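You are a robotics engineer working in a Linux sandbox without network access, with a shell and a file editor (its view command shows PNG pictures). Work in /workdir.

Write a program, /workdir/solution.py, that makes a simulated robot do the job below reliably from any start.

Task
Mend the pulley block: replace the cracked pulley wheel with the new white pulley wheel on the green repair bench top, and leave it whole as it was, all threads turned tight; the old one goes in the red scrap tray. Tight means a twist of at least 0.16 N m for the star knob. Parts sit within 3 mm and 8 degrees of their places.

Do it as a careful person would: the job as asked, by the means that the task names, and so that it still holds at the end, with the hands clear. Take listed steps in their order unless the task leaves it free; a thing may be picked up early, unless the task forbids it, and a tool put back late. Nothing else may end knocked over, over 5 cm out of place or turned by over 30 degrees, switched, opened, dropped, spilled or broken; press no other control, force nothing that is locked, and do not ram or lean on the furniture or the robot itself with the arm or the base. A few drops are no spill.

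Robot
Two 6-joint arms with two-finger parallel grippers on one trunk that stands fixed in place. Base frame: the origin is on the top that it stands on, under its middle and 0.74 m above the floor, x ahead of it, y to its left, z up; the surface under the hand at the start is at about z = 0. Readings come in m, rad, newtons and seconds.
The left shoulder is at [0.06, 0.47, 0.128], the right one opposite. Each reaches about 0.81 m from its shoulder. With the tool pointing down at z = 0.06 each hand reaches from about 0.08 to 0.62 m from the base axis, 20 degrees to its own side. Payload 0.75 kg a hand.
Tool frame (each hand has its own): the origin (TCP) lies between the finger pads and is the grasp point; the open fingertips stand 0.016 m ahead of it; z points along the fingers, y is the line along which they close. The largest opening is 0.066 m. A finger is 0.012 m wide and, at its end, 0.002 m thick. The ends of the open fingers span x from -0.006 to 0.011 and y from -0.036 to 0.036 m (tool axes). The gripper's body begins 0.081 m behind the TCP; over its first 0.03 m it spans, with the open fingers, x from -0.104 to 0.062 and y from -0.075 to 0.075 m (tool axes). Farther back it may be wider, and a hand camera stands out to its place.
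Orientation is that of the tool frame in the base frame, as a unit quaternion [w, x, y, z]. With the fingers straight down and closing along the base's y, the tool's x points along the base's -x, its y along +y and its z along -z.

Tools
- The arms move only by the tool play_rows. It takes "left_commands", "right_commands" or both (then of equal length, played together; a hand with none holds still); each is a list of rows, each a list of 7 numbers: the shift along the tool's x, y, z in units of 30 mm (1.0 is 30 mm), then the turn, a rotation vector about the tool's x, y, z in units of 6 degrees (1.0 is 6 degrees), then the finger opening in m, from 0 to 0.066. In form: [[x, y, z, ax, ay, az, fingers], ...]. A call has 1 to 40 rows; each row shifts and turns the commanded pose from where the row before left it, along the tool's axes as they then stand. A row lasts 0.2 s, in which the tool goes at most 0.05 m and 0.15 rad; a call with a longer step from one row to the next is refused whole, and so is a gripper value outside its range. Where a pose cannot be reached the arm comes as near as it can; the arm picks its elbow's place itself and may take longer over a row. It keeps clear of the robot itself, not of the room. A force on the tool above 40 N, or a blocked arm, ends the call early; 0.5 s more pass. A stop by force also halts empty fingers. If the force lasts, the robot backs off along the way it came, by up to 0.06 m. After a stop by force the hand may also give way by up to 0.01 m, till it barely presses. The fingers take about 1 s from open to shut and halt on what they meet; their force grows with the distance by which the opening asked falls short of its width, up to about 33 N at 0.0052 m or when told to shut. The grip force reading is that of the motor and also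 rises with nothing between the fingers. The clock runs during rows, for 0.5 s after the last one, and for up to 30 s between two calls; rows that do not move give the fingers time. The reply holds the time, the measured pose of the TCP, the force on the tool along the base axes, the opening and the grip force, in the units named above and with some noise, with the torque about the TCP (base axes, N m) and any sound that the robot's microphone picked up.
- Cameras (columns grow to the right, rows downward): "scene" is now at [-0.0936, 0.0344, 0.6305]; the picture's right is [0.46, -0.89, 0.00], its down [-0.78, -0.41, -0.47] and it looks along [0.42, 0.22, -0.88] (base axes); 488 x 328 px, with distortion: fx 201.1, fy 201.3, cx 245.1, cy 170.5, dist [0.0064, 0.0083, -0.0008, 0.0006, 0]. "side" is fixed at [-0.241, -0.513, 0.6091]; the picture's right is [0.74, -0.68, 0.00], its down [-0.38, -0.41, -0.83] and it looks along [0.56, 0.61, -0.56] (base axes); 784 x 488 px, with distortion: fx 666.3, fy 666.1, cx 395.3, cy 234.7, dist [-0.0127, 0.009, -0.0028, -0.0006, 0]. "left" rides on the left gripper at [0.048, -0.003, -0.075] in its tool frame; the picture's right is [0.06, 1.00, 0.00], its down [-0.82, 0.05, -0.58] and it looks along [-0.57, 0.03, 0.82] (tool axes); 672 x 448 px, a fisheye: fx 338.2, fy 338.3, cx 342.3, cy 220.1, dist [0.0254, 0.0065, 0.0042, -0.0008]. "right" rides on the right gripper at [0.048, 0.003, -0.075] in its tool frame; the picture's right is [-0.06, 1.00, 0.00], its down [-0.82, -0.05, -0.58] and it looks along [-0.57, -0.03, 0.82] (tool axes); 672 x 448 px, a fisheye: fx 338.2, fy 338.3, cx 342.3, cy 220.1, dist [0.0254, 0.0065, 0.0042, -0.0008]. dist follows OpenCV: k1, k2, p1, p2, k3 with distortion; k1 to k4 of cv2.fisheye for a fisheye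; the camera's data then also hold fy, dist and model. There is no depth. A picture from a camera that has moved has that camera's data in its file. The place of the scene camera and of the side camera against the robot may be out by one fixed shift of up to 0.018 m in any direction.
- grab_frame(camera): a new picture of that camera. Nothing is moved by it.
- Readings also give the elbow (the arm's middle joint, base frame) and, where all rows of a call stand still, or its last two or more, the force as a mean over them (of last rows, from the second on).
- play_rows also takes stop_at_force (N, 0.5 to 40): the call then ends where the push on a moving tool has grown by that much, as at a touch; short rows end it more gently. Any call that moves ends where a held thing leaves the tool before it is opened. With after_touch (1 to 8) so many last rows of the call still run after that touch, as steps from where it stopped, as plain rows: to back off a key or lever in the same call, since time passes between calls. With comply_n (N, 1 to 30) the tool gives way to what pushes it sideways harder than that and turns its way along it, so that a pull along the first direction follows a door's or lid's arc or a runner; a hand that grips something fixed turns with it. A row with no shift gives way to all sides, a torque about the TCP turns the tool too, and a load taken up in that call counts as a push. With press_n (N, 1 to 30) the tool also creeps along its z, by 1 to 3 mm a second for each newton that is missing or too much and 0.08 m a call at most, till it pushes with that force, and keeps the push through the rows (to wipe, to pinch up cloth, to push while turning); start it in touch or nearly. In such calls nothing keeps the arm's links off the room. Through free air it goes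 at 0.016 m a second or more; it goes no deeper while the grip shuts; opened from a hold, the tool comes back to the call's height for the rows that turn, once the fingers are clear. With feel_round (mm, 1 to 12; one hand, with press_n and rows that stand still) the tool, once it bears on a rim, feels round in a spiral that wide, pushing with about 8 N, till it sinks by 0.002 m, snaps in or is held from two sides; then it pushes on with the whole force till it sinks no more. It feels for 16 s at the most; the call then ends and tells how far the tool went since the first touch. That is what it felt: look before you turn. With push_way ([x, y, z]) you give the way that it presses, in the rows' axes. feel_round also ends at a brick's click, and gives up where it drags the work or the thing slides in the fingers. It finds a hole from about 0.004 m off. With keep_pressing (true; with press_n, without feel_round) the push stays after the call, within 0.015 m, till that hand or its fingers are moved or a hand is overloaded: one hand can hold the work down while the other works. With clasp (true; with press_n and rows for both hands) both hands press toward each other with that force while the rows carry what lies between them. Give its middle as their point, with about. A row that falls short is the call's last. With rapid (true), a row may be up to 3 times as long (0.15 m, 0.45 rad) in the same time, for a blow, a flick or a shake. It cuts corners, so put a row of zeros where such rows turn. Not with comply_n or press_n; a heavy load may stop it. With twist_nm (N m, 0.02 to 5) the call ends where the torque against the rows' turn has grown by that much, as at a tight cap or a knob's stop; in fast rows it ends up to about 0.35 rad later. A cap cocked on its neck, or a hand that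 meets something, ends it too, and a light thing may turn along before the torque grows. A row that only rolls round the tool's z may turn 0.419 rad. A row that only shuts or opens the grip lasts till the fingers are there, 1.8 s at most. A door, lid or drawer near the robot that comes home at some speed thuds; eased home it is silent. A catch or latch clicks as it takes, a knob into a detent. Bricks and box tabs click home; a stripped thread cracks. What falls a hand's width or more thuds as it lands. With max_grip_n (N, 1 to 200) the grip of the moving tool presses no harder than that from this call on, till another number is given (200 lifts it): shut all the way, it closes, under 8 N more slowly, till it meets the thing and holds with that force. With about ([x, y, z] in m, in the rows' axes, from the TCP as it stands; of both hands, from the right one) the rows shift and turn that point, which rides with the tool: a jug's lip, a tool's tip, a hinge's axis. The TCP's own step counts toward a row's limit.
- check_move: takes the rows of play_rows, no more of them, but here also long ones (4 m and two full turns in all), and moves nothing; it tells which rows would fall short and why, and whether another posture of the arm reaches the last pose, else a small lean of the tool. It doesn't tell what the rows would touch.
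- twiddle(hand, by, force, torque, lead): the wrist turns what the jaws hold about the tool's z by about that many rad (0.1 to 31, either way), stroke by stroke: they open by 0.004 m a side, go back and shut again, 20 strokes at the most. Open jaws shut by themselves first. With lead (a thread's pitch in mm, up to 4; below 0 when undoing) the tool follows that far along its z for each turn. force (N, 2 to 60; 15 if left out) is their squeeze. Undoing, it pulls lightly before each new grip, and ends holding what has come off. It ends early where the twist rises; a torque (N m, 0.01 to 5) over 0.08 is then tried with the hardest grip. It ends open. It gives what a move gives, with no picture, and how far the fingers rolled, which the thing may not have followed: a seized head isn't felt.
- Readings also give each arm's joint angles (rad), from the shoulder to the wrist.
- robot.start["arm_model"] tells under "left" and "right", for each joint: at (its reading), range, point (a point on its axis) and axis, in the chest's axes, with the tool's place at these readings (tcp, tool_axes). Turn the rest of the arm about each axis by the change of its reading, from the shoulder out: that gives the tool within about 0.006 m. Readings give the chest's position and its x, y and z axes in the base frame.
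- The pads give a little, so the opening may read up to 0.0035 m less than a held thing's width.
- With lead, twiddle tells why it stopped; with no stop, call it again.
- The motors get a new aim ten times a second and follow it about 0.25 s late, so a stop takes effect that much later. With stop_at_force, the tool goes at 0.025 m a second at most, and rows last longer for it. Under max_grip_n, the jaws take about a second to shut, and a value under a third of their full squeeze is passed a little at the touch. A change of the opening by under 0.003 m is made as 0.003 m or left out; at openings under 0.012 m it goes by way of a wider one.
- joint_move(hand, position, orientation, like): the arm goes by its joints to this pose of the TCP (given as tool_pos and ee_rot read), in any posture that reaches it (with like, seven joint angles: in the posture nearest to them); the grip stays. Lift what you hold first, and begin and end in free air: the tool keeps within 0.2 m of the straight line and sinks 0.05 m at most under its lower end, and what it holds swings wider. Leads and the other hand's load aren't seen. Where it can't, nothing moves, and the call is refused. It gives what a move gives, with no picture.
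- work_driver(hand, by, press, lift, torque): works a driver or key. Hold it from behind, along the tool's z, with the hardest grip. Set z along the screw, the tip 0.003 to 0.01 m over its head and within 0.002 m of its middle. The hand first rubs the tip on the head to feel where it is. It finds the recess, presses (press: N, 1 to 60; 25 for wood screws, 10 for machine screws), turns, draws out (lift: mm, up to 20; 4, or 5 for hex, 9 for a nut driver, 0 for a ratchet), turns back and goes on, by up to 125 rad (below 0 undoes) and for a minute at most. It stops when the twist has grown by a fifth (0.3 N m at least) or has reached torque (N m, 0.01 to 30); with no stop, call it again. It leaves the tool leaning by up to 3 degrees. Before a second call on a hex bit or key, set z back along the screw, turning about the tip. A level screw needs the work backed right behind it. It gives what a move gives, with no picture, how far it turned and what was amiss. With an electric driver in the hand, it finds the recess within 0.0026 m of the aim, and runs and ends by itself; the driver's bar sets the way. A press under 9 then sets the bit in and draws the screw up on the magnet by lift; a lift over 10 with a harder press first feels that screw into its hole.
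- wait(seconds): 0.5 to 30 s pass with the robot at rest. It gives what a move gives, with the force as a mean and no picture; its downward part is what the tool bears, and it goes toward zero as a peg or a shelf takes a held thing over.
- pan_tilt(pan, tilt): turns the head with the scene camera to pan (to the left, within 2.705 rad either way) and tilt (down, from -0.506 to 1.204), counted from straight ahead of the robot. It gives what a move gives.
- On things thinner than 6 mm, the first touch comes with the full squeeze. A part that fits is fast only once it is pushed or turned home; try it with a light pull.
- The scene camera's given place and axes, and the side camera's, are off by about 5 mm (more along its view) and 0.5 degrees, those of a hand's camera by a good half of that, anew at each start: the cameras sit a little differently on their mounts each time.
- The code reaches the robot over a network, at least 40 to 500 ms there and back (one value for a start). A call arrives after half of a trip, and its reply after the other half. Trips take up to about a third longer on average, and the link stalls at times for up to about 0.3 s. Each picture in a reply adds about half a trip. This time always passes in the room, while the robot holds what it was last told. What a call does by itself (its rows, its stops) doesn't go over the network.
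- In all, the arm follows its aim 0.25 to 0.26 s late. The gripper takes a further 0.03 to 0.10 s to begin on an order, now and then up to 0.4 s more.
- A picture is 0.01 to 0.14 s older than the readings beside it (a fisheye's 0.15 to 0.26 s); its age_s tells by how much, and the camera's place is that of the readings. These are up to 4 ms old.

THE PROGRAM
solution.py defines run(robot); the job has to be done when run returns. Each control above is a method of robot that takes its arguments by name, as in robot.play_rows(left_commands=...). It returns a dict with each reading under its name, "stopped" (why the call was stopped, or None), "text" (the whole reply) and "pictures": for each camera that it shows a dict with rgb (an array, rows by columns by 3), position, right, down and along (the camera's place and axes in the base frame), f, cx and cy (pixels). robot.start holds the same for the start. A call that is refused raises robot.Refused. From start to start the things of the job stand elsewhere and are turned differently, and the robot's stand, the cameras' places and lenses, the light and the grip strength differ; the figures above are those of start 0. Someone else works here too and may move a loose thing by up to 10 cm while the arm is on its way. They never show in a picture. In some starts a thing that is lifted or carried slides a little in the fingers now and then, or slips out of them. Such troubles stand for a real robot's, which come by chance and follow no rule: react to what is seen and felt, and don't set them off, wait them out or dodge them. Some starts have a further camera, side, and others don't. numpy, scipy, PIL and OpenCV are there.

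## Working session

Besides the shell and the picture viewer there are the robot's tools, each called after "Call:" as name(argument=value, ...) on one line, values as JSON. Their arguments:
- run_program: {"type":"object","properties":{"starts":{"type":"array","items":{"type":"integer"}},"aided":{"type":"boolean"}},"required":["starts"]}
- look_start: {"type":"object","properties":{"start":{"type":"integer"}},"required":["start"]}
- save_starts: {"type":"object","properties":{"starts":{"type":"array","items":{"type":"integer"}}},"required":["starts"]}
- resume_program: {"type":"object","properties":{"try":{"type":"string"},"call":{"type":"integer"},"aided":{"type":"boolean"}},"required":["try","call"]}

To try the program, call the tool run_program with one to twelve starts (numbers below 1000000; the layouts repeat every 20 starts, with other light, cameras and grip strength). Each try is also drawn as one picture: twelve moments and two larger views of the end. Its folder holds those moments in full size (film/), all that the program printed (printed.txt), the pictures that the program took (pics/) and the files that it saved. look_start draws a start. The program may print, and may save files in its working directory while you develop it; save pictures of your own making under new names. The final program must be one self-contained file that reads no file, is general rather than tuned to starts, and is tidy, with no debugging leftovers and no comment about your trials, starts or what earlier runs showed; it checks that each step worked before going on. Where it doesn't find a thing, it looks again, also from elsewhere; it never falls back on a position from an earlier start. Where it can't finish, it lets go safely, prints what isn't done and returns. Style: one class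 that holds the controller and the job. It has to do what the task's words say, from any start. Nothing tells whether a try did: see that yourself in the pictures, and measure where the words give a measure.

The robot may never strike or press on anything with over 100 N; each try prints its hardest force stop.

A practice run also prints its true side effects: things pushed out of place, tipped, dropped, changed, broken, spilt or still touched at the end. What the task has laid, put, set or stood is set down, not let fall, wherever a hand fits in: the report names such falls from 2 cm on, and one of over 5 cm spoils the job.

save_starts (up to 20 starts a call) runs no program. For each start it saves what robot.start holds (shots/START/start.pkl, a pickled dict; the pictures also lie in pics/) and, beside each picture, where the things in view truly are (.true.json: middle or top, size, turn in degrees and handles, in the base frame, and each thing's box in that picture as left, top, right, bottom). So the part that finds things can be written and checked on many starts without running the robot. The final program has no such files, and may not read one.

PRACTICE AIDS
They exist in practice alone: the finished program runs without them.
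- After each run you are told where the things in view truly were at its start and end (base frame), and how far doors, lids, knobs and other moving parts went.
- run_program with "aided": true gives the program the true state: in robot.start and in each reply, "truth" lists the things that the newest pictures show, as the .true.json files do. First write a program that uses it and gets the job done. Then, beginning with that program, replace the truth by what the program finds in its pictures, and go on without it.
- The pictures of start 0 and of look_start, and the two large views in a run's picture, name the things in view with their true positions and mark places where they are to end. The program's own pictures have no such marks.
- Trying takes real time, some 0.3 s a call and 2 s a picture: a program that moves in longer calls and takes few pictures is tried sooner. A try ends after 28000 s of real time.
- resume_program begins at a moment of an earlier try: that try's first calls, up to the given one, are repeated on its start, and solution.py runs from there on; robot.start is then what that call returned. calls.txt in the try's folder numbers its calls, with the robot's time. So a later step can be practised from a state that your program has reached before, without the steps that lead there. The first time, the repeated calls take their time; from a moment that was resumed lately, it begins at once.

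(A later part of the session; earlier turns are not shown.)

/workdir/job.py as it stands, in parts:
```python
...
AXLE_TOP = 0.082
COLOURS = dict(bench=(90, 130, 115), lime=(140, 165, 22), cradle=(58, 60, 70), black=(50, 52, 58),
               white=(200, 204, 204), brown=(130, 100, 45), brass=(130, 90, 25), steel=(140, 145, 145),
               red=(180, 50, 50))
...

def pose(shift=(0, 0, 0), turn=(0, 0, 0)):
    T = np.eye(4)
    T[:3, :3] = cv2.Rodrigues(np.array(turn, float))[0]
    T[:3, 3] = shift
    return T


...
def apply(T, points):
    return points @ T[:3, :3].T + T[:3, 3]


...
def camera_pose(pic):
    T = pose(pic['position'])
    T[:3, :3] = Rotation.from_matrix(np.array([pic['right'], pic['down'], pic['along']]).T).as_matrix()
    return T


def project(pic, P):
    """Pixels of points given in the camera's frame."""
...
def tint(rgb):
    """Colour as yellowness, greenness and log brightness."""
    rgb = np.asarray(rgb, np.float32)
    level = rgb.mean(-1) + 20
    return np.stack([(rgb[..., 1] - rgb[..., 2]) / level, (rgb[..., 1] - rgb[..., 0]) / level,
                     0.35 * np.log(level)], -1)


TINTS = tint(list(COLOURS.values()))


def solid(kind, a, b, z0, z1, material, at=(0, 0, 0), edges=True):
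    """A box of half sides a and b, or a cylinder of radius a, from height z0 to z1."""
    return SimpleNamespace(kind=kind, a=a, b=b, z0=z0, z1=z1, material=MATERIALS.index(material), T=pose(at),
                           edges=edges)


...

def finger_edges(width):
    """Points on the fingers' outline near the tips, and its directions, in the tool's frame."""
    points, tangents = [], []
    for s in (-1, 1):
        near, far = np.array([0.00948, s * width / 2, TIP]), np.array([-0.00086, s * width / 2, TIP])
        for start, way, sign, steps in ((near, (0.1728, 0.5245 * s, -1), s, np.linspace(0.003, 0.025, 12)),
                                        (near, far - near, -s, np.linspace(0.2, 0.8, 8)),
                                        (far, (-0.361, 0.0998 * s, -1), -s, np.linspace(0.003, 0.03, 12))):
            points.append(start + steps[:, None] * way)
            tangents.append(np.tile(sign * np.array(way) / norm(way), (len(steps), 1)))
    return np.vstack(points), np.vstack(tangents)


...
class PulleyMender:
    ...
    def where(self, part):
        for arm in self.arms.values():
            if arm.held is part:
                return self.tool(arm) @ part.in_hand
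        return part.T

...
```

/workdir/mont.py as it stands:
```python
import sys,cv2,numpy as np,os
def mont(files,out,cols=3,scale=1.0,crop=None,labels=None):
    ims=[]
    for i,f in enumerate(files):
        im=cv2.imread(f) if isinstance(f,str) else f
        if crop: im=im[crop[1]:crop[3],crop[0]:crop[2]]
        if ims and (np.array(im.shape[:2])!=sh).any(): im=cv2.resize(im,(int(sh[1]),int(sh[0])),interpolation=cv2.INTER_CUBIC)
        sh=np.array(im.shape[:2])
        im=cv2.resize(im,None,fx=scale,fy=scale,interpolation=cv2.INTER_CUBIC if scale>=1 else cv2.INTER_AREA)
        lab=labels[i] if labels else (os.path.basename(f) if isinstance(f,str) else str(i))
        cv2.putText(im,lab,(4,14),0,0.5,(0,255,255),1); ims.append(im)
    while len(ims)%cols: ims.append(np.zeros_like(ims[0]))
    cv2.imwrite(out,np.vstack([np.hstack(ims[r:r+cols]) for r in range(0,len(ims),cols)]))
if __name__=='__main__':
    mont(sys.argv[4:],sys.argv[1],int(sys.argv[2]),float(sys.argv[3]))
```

```bash
cd /workdir; grep -v '^look' runs/008_start0/printed.txt | cut -c1-200 | head -30
```

```text
   back tcp [-0.24 43.92 93.17] w 0.0479 g 0.0 F [0.1, 0.8, -1.8] T [-0.14, -0.04, 0.03] q6 2.595 t 208.6 4
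CHECKPOINT 103 gripped clock 210.3 wall 8
cmd q6 2.398 q6 2.409 lag 11.2 mrad Tz 0.03 w 0.0346 ["left joints allow a turn about the tool's z of: [5.411, -0.524]"]
cmd q6 2.198 q6 2.204 lag 6.4 mrad Tz 0.00 w 0.0346 ["left joints allow a turn about the tool's z of: [5.236, -0.873]"]
cmd q6 1.998 q6 2.011 lag 13.0 mrad Tz 0.04 w 0.0346 ["left joints allow a turn about the tool's z of: [5.061, -1.047]"]
cmd q6 1.938 q6 1.953 lag 15.1 mrad Tz 0.09 w 0.0346 ["left joints allow a turn about the tool's z of: [4.887, -1.047]"]
cmd q6 1.878 q6 1.897 lag 19.0 mrad Tz 0.19 w 0.0346 ["left joints allow a turn about the tool's z of: [4.887, -1.047]"]
cmd q6 1.818 q6 1.848 lag 30.3 mrad Tz 0.16 w 0.0346 ["left joints allow a turn about the tool's z of: [4.887, -1.222]"]
cmd q6 1.758 q6 1.785 lag 27.3 mrad Tz 0.21 w 0.0346 ["left joints allow a turn about the tool's z of: [4.712, -1.222]"]
cmd q6 1.698 q6 1.730 lag 32.1 mrad Tz 0.26 w 0.0346 ["left joints allow a turn about the tool's z of: [4.712, -1.222]"]
   truth [('star ', [0.249, 0.101, 0.085], 157.0, 1), ('star ', [0.248, 0.015, 0.085], -90.0, 1), ('axle ', [0.249, 0.058, 0.047], -90.0, 1)]
cmd q6 1.638 q6 1.674 lag 36.4 mrad Tz 0.27 w 0.0346 ["left joints allow a turn about the tool's z of: [4.712, -1.396]"]
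cmd q6 1.578 q6 1.620 lag 42.4 mrad Tz 0.33 w 0.0346 ["left joints allow a turn about the tool's z of: [4.538, -1.396]"]
cmd q6 1.518 q6 1.562 lag 44.1 mrad Tz 0.33 w 0.0346 ["left joints allow a turn about the tool's z of: [4.538, -1.396]"]
cmd q6 1.458 q6 1.501 lag 43.0 mrad Tz 0.37 w 0.0346 ["left joints allow a turn about the tool's z of: [4.363, -1.571]"]
cmd q6 1.398 q6 1.494 lag 96.1 mrad Tz 0.83 w 0.0346 ["left joints allow a turn about the tool's z of: [4.363, -1.571]"]
cmd q6 1.338 q6 1.464 lag 125.9 mrad Tz 1.21 w 0.0347 ["left joints allow a turn about the tool's z of: [4.363, -1.571]"]
cmd q6 1.278 q6 1.426 lag 147.8 mrad Tz 1.31 w 0.0353 ["left joints allow a turn about the tool's z of: [4.189, -1.745]"]
cmd q6 1.218 q6 1.377 lag 159.3 mrad Tz 1.44 w 0.0360 ["left joints allow a turn about the tool's z of: [4.189, -1.745]"]
   truth [('star ', [0.25, 0.101, 0.084], 143.0, 0), ('star ', [0.249, 0.015, 0.085], -90.0, 0), ('axle ', [0.25, 0.058, 0.047], -90.0, 0)]
cmd q6 1.158 q6 1.328 lag 170.1 mrad Tz 1.57 w 0.0367 ["left joints allow a turn about the tool's z of: [4.189, -1.745]"]
cmd q6 1.098 q6 1.225 lag 126.8 mrad Tz 1.14 w 0.0380 ["left joints allow a turn about the tool's z of: [4.014, -1.92]"]
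cmd q6 1.038 q6 1.159 lag 121.1 mrad Tz 1.06 w 0.0385 ["left joints allow a turn about the tool's z of: [4.014, -1.92]"]
cmd q6 0.978 q6 1.087 lag 108.9 mrad Tz 0.99 w 0.0389 ["left joints allow a turn about the tool's z of: [4.014, -2.094]"]
cmd q6 0.918 q6 1.019 lag 100.8 mrad Tz 0.97 w 0.0391 ["left joints allow a turn about the tool's z of: [3.84, -2.094]"]
cmd q6 0.858 q6 0.892 lag 33.9 mrad Tz 0.34 w 0.0364 ["left joints allow a turn about the tool's z of: [3.84, -2.094]"]
cmd q6 0.798 q6 0.845 lag 47.0 mrad Tz 0.42 w 0.0356 ["left joints allow a turn about the tool's z of: [3.84, -2.269]"]
cmd q6 0.738 q6 0.796 lag 58.0 mrad Tz 0.49 w 0.0349 ["left joints allow a turn about the tool's z of: [3.665, -2.269]"]
   truth [('star ', [0.238, 0.102, 0.087], 143.0, 10), ('star ', [0.238, 0.016, 0.088], -90.0, 10), ('axle ', [0.244, 0.058, 0.05], -90.0, 10)]
cmd q6 0.678 q6 0.744 lag 66.0 mrad Tz 0.62 w 0.0340 ["left joints allow a turn about the tool's z of: [3.665, -2.269]"]
```

```bash
cd /workdir
cat > dev/lay.py <<'E'
import json,glob,numpy as np,cv2
from mont import mont
ims=[]
for s in range(20):
    T={}
    for f in glob.glob(f'/workdir/shots/{s}/pics/*.true.json'):
        d=json.load(open(f));d=d if isinstance(d,list) else d.get('things',d)
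        for t in d:
            if 'centre' in t: T[(t['name'],tuple(t['centre']))]=t
    im=np.full((300,420,3),255,np.uint8);P=lambda x,y:(int(210-y*480),int(290-x*480))
    for y in(-.47,.47): cv2.circle(im,P(.06,y),48,(0,0,0),1)
    cv2.circle(im,P(.02,0),24,(0,0,0),1)
    for x in(.1,.2,.3,.4,.5): cv2.line(im,P(x,-.5),P(x,.5),(230,230,230))
    for t in T.values():
        c=t['centre'];sz=t['size'];a=np.radians(t['yaw']);R=np.array([[np.cos(a),-np.sin(a)],[np.sin(a),np.cos(a)]])
        q=[P(*(R@(np.array(k)*sz[:2]/2)+c[:2])) for k in((1,1),(1,-1),(-1,-1),(-1,1))]
        cv2.polylines(im,[np.array(q)],True,(0,0,255) if 'tray' in t['name'] else (255,0,0) if 'white pulley' in t['name'] else (0,120,0),1)
    ims.append(im)
    if s==0: print([(t['name'],t['size']) for t in T.values()])
mont(ims,'/workdir/view/a.png',4,1,None,[str(i) for i in range(20)])
E
cd dev; PYTHONPATH=.. python3 lay.py; ls ../shots/0 ../shots/0/pics; python3 ../mont.py ../view/b.png 4 0.9 ../shots/{0,1,2,3,5,6,7,9,10,11,13,14}/pics/*scene.png
```

```text
../shots/0:
pics
start.pkl

../shots/0/pics:
000_left.json
000_left.png
000_left.true.json
000_right.json
000_right.png
000_right.true.json
000_scene.json
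000_scene.png
000_scene.true.json
000_side.json
000_side.png
000_side.true.jsonTraceback (most recent call last):
  File "/workdir/dev/lay.py", line 1, in <module>
    import json,glob,numpy as np,cv2
ModuleNotFoundError: No module named 'cv2'
```

View /workdir/view/a.png

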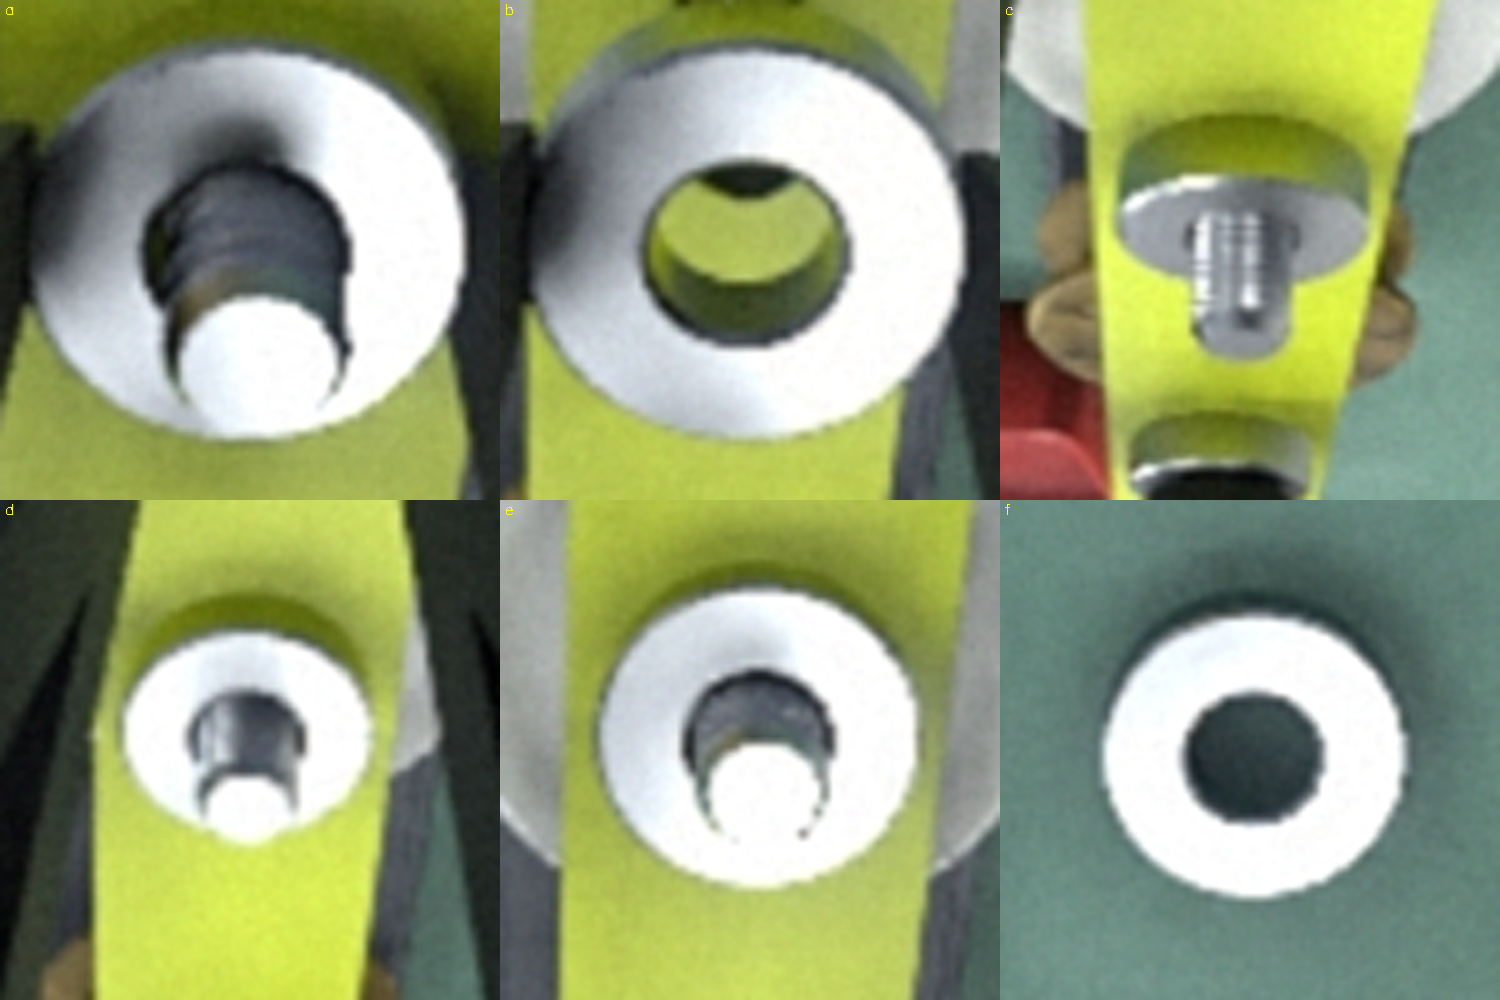

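View /workdir/view/b.png

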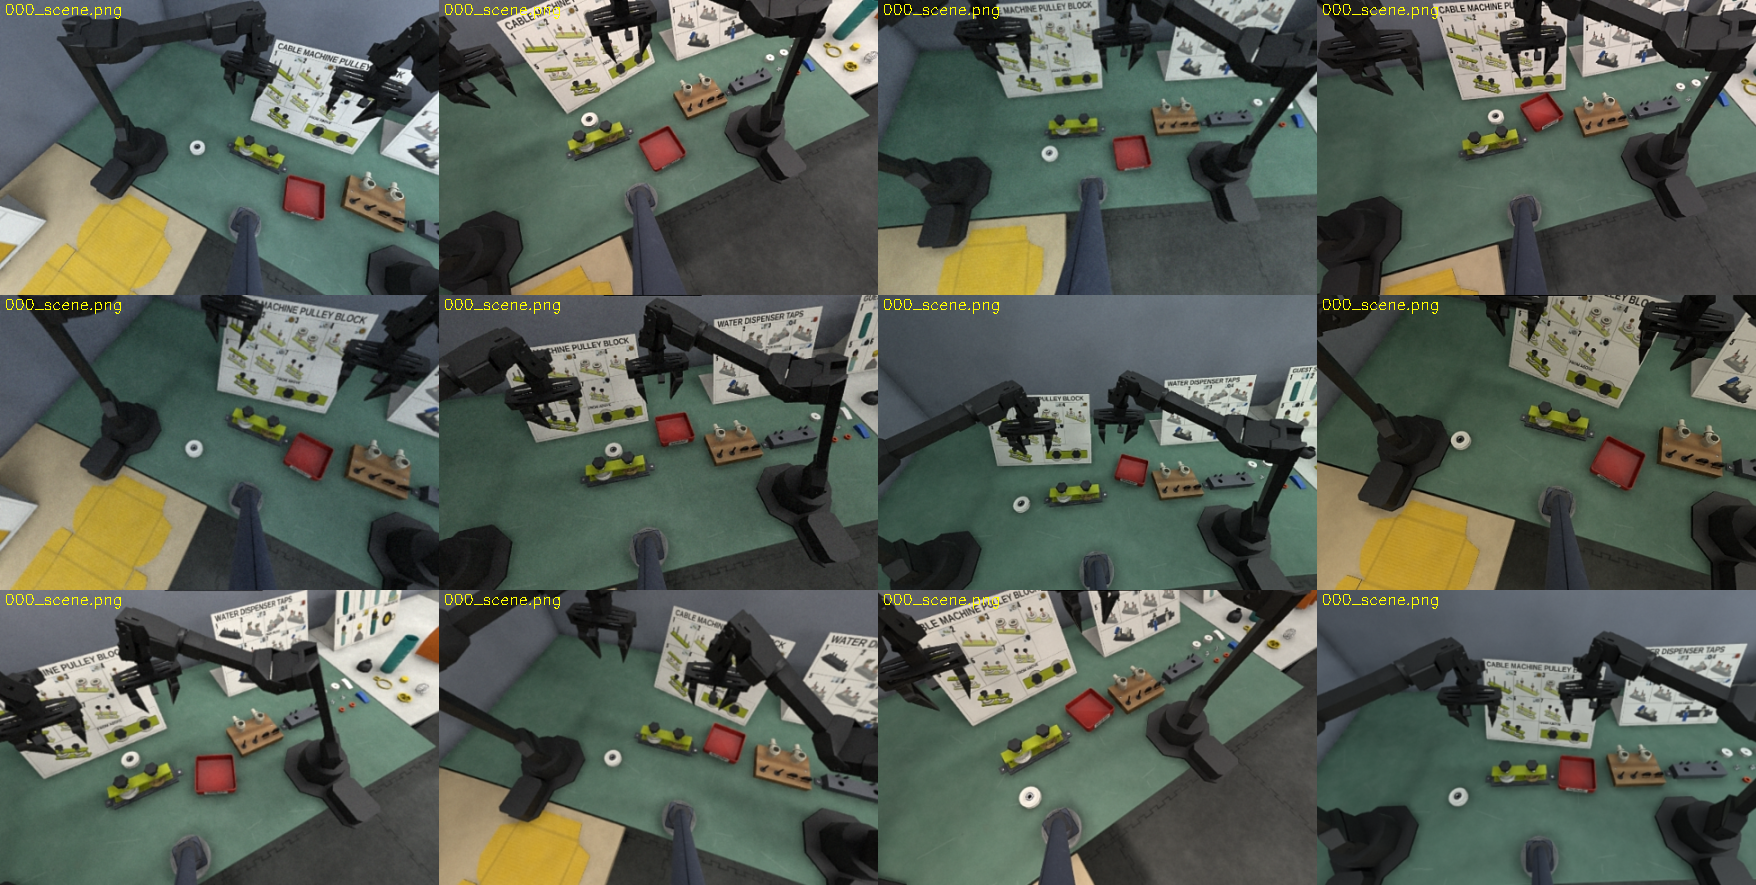

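```bash
cd /workdir/dev; echo $PYTHONPATH; sed -i '1i import sys;sys.path.insert(0,"/workdir")' lay.py; python3 lay.py; head -c 600 ../shots/0/pics/000_scene.true.json
```

```text
[('white pulley wheel', [0.057, 0.057, 0.018]), ('white pulley wheel', [0.057, 0.057, 0.018]), ('cover plate', [0.18, 0.032, 0.008]), ('thick washer', [0.026, 0.026, 0.008]), ('thick washer', [0.026, 0.026, 0.008]), ('star knob', [0.041, 0.036, 0.027]), ('star knob', [0.041, 0.036, 0.027]), ('cracked pulley wheel', [0.057, 0.057, 0.018]), ('axle plate', [0.18, 0.036, 0.07]), ('pulley leaflet', [0.42, 0.193, 0.265]), ('red scrap tray', [0.125, 0.125, 0.032]), ('tap body', [0.032, 0.067, 0.06]), ('valve stem', [0.019, 0.019, 0.045]), ('valve stem', [0.019, 0.019, 0.045]), ('black gasket', [0.027, 0.027, 0.006])]
{"time_s": 0.0, "things": [{"name": "white pulley wheel", "centre": [0.25, 0.101, 0.037], "size": [0.057, 0.057, 0.018], "yaw": -90.0, "tilt": 0, "foot_top_z": [0.028, 0.046], "box": [266, 163, 282, 173]}, {"name": "white pulley wheel", "centre": [0.175, 0.279, 0.009], "size": [0.057, 0.057, 0.018], "yaw": 71.0, "tilt": 0, "foot_top_z": [0.0, 0.018], "box": [211, 156, 228, 172]}, {"name": "cover plate", "centre": [0.25, 0.058, 0.058], "size": [0.18, 0.032, 0.008], "yaw": -90.0, "tilt": 0, "foot_top_z": [0.054, 0.062], "box": [261, 151, 316, 182]}, {"name": "thick washer", "centre": [0.25, 0.10
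```

View /workdir/view/a.png

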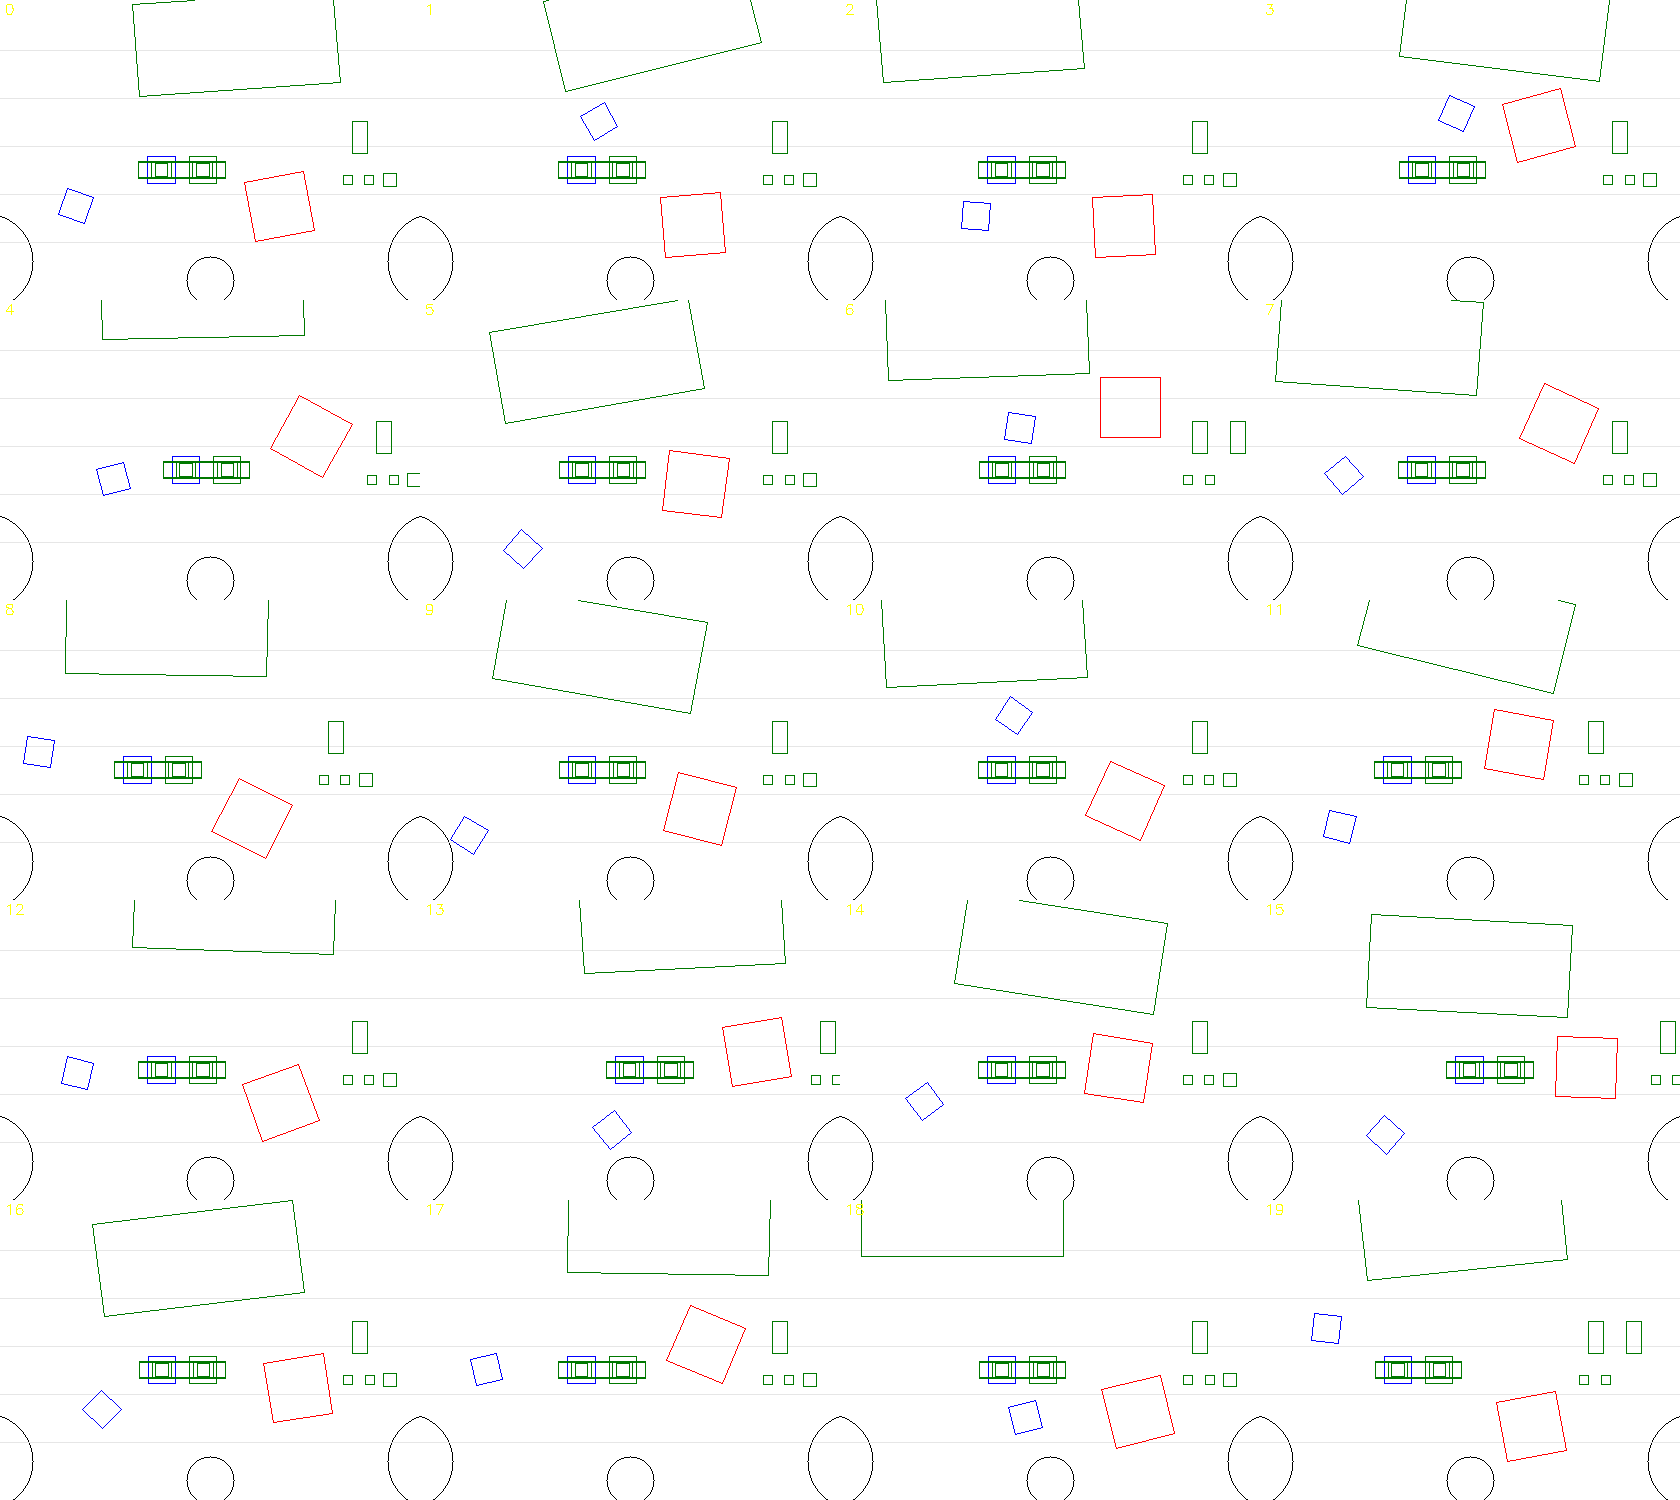

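```bash
cd /workdir/dev; cat > col.py <<'E'
from dbg import *
from mont import mont
def balanced(rgb):
    rgb=rgb.astype(np.float32);t=tint(cv2.blur(rgb,(3,3)))
    g=(abs(t[...,0]-.11)<.2)&(abs(t[...,1]-.3)<.16)
    return rgb*(np.array(COLOURS['bench'])/np.median(rgb[g],0)).astype(np.float32),np.median(rgb[g],0),g.mean()
for s in range(20):
    st=pickle.load(open(f'/workdir/shots/{s}/start.pkl','rb'));o=[]
    for c in('scene','left','right'):
        im,m,f=balanced(st['pictures'][c]['rgb']);t=tint(cv2.blur(im,(3,3)))
        g=(abs(t[...,0]-.11)<.2)&(abs(t[...,1]-.3)<.16);k=(t[...,2]>1.84)&(abs(t[...,1])<.12)&(abs(t[...,0])<.15)
        o.append(f"{m} {f:.2f} sd{t[g].std(0)} wh{np.median(t[k],0) if k.any() else 0}")
    print(s,' | '.join(o[:2]))
E
python3 col.py
```

```text
0 [ 82. 113. 105.] 0.29 sd[0.03 0.04 0.07] wh[0.04 0.08 1.93] | [ 96. 130. 118.] 0.46 sd[0.02 0.04 0.08] wh[0.04 0.07 1.94]
1 [ 89. 110.  96.] 0.34 sd[0.03 0.04 0.07] wh[0.03 0.1  1.94] | [ 89. 111.  96.] 0.49 sd[0.02 0.04 0.08] wh[0.03 0.09 1.96]
2 [ 71. 101.  90.] 0.35 sd[0.03 0.04 0.08] wh[0.02 0.06 1.92] | [ 82. 109.  94.] 0.39 sd[0.02 0.03 0.06] wh[0.03 0.08 1.93]
3 [ 83. 103.  90.] 0.37 sd[0.02 0.03 0.06] wh[0.03 0.09 1.93] | [72. 95. 85.] 0.44 sd[0.03 0.04 0.08] wh[0.03 0.08 1.93]
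4 [ 86. 114. 102.] 0.40 sd[0.03 0.04 0.06] wh[0.04 0.09 1.92] | [113. 144. 125.] 0.43 sd[0.02 0.03 0.06] wh[0.03 0.11 1.91]
5 [65. 90. 83.] 0.33 sd[0.03 0.05 0.07] wh[0.04 0.07 1.94] | [68. 94. 83.] 0.34 sd[0.01 0.03 0.05] wh[0.02 0.04 1.95]
6 [73. 95. 82.] 0.41 sd[0.02 0.04 0.06] wh[0.03 0.08 1.92] | [ 83. 110.  96.] 0.37 sd[0.02 0.04 0.07] wh[0.03 0.08 1.93]
7 [ 72. 100.  86.] 0.35 sd[0.02 0.04 0.08] wh[0.02 0.07 1.92] | [ 90. 121. 105.] 0.37 sd[0.01 0.03 0.07] wh[0.03 0.09 1.91]
8 [ 75. 106. 101.] 0.43 sd[0.02 0.03 0.07] wh[0.04 0.07 1.92] | [ 84. 115. 108.] 0.41 sd[0.03 0.04 0.1 ] wh[0.04 0.08 1.94]
9 [68. 88. 71.] 0.40 sd[0.02 0.04 0.07] wh[0.02 0.07 1.91] | [ 82. 110.  95.] 0.37 sd[0.02 0.04 0.08] wh[0.03 0.08 1.92]
10 [ 89. 114.  99.] 0.35 sd[0.02 0.04 0.06] wh[0.03 0.09 1.94] | [ 74. 101.  90.] 0.39 sd[0.01 0.03 0.06] wh[0.03 0.07 1.94]
11 [ 79. 102.  88.] 0.32 sd[0.03 0.04 0.06] wh[0.03 0.08 1.92] | [ 92. 122. 107.] 0.44 sd[0.02 0.04 0.08] wh[0.04 0.08 1.93]
12 [ 77. 102.  90.] 0.30 sd[0.03 0.04 0.07] wh[0.03 0.08 1.93] | [ 81. 112.  99.] 0.48 sd[0.02 0.03 0.1 ] wh[0.03 0.07 1.93]
13 [ 92. 115.  98.] 0.39 sd[0.02 0.03 0.05] wh[0.02 0.09 1.9 ] | [101. 126. 107.] 0.45 sd[0.01 0.02 0.05] wh[0.02 0.09 1.93]
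14 [ 73. 100.  88.] 0.39 sd[0.02 0.04 0.06] wh[0.02 0.07 1.92] | [ 80. 105.  90.] 0.38 sd[0.01 0.03 0.05] wh[0.02 0.07 1.95]
15 [ 85. 109.  91.] 0.35 sd[0.03 0.04 0.07] wh[0.02 0.09 1.91] | [ 88. 112.  91.] 0.30 sd[0.02 0.03 0.06] wh[0.02 0.08 1.91]
16 [71. 97. 89.] 0.43 sd[0.02 0.03 0.06] wh[0.03 0.06 1.93] | [ 85. 115. 108.] 0.33 sd[0.02 0.03 0.07] wh[0.04 0.07 1.93]
17 [ 97. 123. 107.] 0.33 sd[0.02 0.04 0.06] wh[0.03 0.08 1.92] | [ 80. 106.  92.] 0.44 sd[0.02 0.03 0.09] wh[0.03 0.07 1.94]
18 [ 81. 114. 110.] 0.33 sd[0.03 0.04 0.08] wh[0.04 0.08 1.92] | [ 94. 124. 113.] 0.44 sd[0.02 0.03 0.06] wh[0.04 0.08 1.91]
19 [75. 97. 80.] 0.31 sd[0.02 0.04 0.06] wh[0.02 0.08 1.93] | [ 80. 109.  94.] 0.45 sd[0.02 0.03 0.08] wh[0.03 0.07 1.94]
```

```bash
cd /workdir; cp job.py dev/job_v1.py; python3 - <<'E'
s=open('job.py').read()
a=s.index("COLOURS = dict(");b=s.index("def pose(")
s=s[:a]+'''# Each material's colour, and how far it strays in yellowness, greenness and log brightness.
COLOURS = dict(
    bench=((95, 126, 110), (0.09, 0.075, 0.35)), lime=((145, 160, 24), (0.35, 0.2, 0.3)),
    cradle=((62, 62, 70), (0.12, 0.08, 0.15)), black=((52, 52, 56), (0.12, 0.08, 0.15)),
    white=((220, 220, 218), (0.1, 0.08, 0.09)), brown=((135, 100, 45), (0.2, 0.15, 0.2)),
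    brass=((150, 105, 35), (0.3, 0.2, 0.3)), steel=((170, 170, 175), (0.12, 0.07, 0.2)),
    red=((185, 50, 50), (0.25, 0.35, 0.3)))
MATERIALS = list(COLOURS)


'''+s[b:]
s=s.replace('''TINTS = tint(list(COLOURS.values()))
''','''TINTS = tint([colour for colour, _ in COLOURS.values()])


def looks_like(pic, material):
    """The pixels that have this material's colour."""
    return (((pic['tint'] - TINTS[MATERIALS.index(material)]) / COLOURS[material][1]) ** 2).sum(-1) < 4.5


def balanced(pic):
    """The picture with its colour cast and exposure evened out on the bench's green."""
    rgb = pic['rgb'].astype(np.float32)
    green = (abs(tint(cv2.blur(rgb, (3, 3)))[..., :2] - [0.12, 0.27]) < [0.2, 0.14]).all(-1)
    if green.mean() > 0.03:
        rgb *= COLOURS['bench'][0] / np.median(rgb[green], 0)
    return dict(pic, rgb=rgb, tint=tint(cv2.GaussianBlur(rgb, (0, 0), 0.7)))
''')
s=s.replace('''def finger_edges(width):''','''def from_above(pic, camera, image, points):
    """The image's values at these points of the world; 0 outside the picture."""
    seen = apply(inv(camera), points)
    pixels = np.where(seen[..., 2:] > 0.3 * norm(seen, axis=-1, keepdims=True), project(pic, seen), -9)
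    return cv2.remap(image.astype(np.float32), pixels.astype(np.float32), None, cv2.INTER_LINEAR)


def square_grid(centre, half, cell):
    n = int(half / cell)
    x, y = np.mgrid[-n:n + 1, -n:n + 1] * cell
    return np.stack([x, y, 0 * x], -1) + centre


def covers(s, points, margin=0.0):
    """Which of these points, in its part's frame, lie over the solid."""
    x, y = points[..., 0], points[..., 1]
    if s.kind == 'box':
        return (abs(x) < s.a + margin) & (abs(y) < s.b + margin)
    return (np.hypot(x, y) < s.a + margin) & (np.hypot(x, y) >= s.hole - margin)


def sightings(pic, camera, hidden, face, centre, half, floor=0.0, count=3):
    """Scores (2 at best) and poses of the likeliest places for a level face of this shape and colour."""
    cell = 0.0025 if face.a > 0.05 else 0.0012
    own, bench = looks_like(pic, MATERIALS[face.material]), looks_like(pic, 'bench')
    grid = square_grid((*centre[:2], floor + face.z1), half + face.a + 0.02, cell)
    inside = from_above(pic, camera, (2.0 * own - 1) * ~hidden, grid)
    around = from_above(pic, camera, (0.3 + 0.7 * bench - 1.3 * own) * ~hidden, grid)
    band = 0.004 + 0.25 * face.a
    patch = square_grid((0, 0, 0), np.hypot(face.a, face.b) + band, cell)
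    yaws = np.arange(0, np.pi if face.a > face.b else np.pi / 2, 0.09) if face.kind == 'box' else [0.0]
    scores = []
    for yaw in yaws:
        turned = patch @ pose(turn=(0, 0, yaw))[:3, :3]
        body, rim = covers(face, turned), covers(face, turned, band) & ~covers(face, turned, 0.001)
        scores.append(sum(cv2.filter2D(image, -1, (kernel / kernel.sum()).astype(np.float32), borderType=0)
                          for image, kernel in ((inside, body), (around, rim))))
    best, turn, found = np.max(scores, 0), np.argmax(scores, 0), []
    for _ in range(count):
        peak = np.unravel_index(best.argmax(), best.shape)
        found.append((float(best[peak]), pose((*grid[peak][:2], floor), (0, 0, yaws[turn[peak]]))))
        best[norm(grid - grid[peak], axis=-1) < face.a] = -2
    return found


def finger_edges(width):''')
s=s.replace('''def solid(kind, a, b, z0, z1, material, at=(0, 0, 0), edges=True):''','''def solid(kind, a, b, z0, z1, material, at=(0, 0, 0), edges=True, hole=0.0):''').replace("edges=edges)","edges=edges, hole=hole)")
open('job.py','w').write(s)
E
cat > dev/sv.py <<'E'
from dbg import *
import json,glob,time
for s in range(20):
    st=pickle.load(open(f'/workdir/shots/{s}/start.pkl','rb'));pic=balanced(st['pictures']['scene']);cam=camera_pose(pic);hid=np.zeros(pic['rgb'].shape[:2],bool)
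    T={}
    for f in glob.glob(f'/workdir/shots/{s}/pics/*.true.json'):
        for t in json.load(open(f))['things']:
            if 'centre' in t and not(t['name'].startswith('white') and t['centre'][2]>.02): T[t['name']]=t
    t0=time.time();o=[]
    for nm,face,fl in(('cover plate',solid('box',.09,.016,0,.008,'lime'),.054),('red scrap tray',solid('box',.0625,.0625,0,.02,'red'),0),('white pulley wheel',solid('cyl',.029,0,0,.017,'white',hole=.011),0)):
        f=sightings(pic,cam,hid,face,(.25,0),.4,fl)
        e=(f[0][1][:2,3]-T[nm]['centre'][:2])*1e3;y=np.degrees(np.arctan2(f[0][1][1,0],f[0][1][0,0]))
        o.append(f"{f[0][0]:.2f} {f[1][0]:.2f} e{np.round(e)} y{y:.0f}/{T[nm]['yaw']%90:.0f}")
    print(s,' | '.join(o),round(time.time()-t0,1))
E
cd dev; python3 sv.py
```

```text
0 1.08 0.59 e[0. 4.] y88/0 | 1.64 0.50 e[11.  2.] y10/11 | 1.48 0.71 e[8. 4.] y0/71 0.8
1 1.12 0.83 e[-15. -11.] y88/0 | 1.76 0.50 e[-5. -7.] y5/5 | 1.65 0.73 e[-10.  -9.] y0/30 0.7
2 1.09 0.61 e[ 0. 10.] y88/0 | 1.66 0.50 e[9. 9.] y0/3 | 1.35 0.69 e[6. 9.] y0/86 0.7
3 1.04 0.79 e[-10.   5.] y88/0 | 1.44 0.48 e[7. 4.] y15/15 | 1.41 0.71 e[1. 6.] y0/66 0.7
4 1.11 0.51 e[-3.  0.] y88/0 | 1.67 0.53 e[10. -2.] y62/61 | 1.60 0.92 e[ 2. -4.] y0/15 0.7
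5 1.02 0.61 e[ 3. -5.] y88/0 | 1.54 0.52 e[ 12. -10.] y83/83 | 1.37 0.68 e[ 7. -5.] y0/48 0.7
6 1.04 0.60 e[ 0. -5.] y88/0 | 1.55 0.55 e[14. -7.] y0/0 | 1.56 0.71 e[ 8. -5.] y0/82 0.8
7 1.15 0.65 e[ -5. -11.] y88/0 | 1.60 0.53 e[ 6. -7.] y67/66 | 1.55 0.71 e[  1. -14.] y0/40 0.7
8 1.09 0.58 e[-5. 22.] y88/0 | 1.73 0.51 e[ 6. 23.] y62/63 | 1.33 0.71 e[ 3. 26.] y0/81 0.7
9 1.07 0.60 e[ -8. -10.] y88/0 | 1.69 0.56 e[  3. -12.] y77/75 | 1.45 0.70 e[ 2. -9.] y0/58 0.8
10 1.01 0.58 e[-3.  2.] y88/0 | 1.59 0.54 e[ 7. -1.] y67/66 | 1.43 0.72 e[8. 3.] y0/56 0.8
11 1.04 0.59 e[-8. -8.] y88/0 | 1.53 0.54 e[  7. -13.] y83/80 | 1.40 0.73 e[-2. -7.] y0/76 0.8
12 1.13 0.59 e[8. 2.] y88/0 | 1.67 0.51 e[18.  2.] y21/20 | 1.47 0.71 e[14. -0.] y0/77 0.8
13 0.96 0.51 e[10. 10.] y88/0 | 1.31 0.44 e[26. -3.] y10/10 | 1.43 0.70 e[10.  7.] y0/39 0.8
14 1.03 0.66 e[-5. -6.] y88/0 | 1.55 0.50 e[  6. -12.] y83/81 | 1.43 0.69 e[-1. -4.] y0/37 0.7
15 1.16 0.66 e[-10.   2.] y88/0 | 1.66 0.49 e[2. 2.] y0/88 | 1.65 0.71 e[-2. -3.] y0/48 0.8
16 1.10 0.61 e[ -8. -10.] y88/0 | 1.64 0.43 e[ 1. -6.] y10/9 | 1.59 0.68 e[  0. -11.] y0/46 0.8
17 1.10 0.62 e[-3. 10.] y88/0 | 1.63 0.53 e[10.  7.] y67/67 | 1.45 0.70 e[4. 8.] y0/13 0.7
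18 1.13 0.59 e[-18.  -5.] y88/0 | 1.68 0.51 e[-6. -4.] y15/14 | 1.56 0.72 e[-11.  -7.] y0/14 0.7
19 1.08 0.61 e[0. 1.] y88/0 | 1.65 0.49 e[11. -2.] y10/10 | 1.31 0.75 e[9. 2.] y0/83 0.7
```

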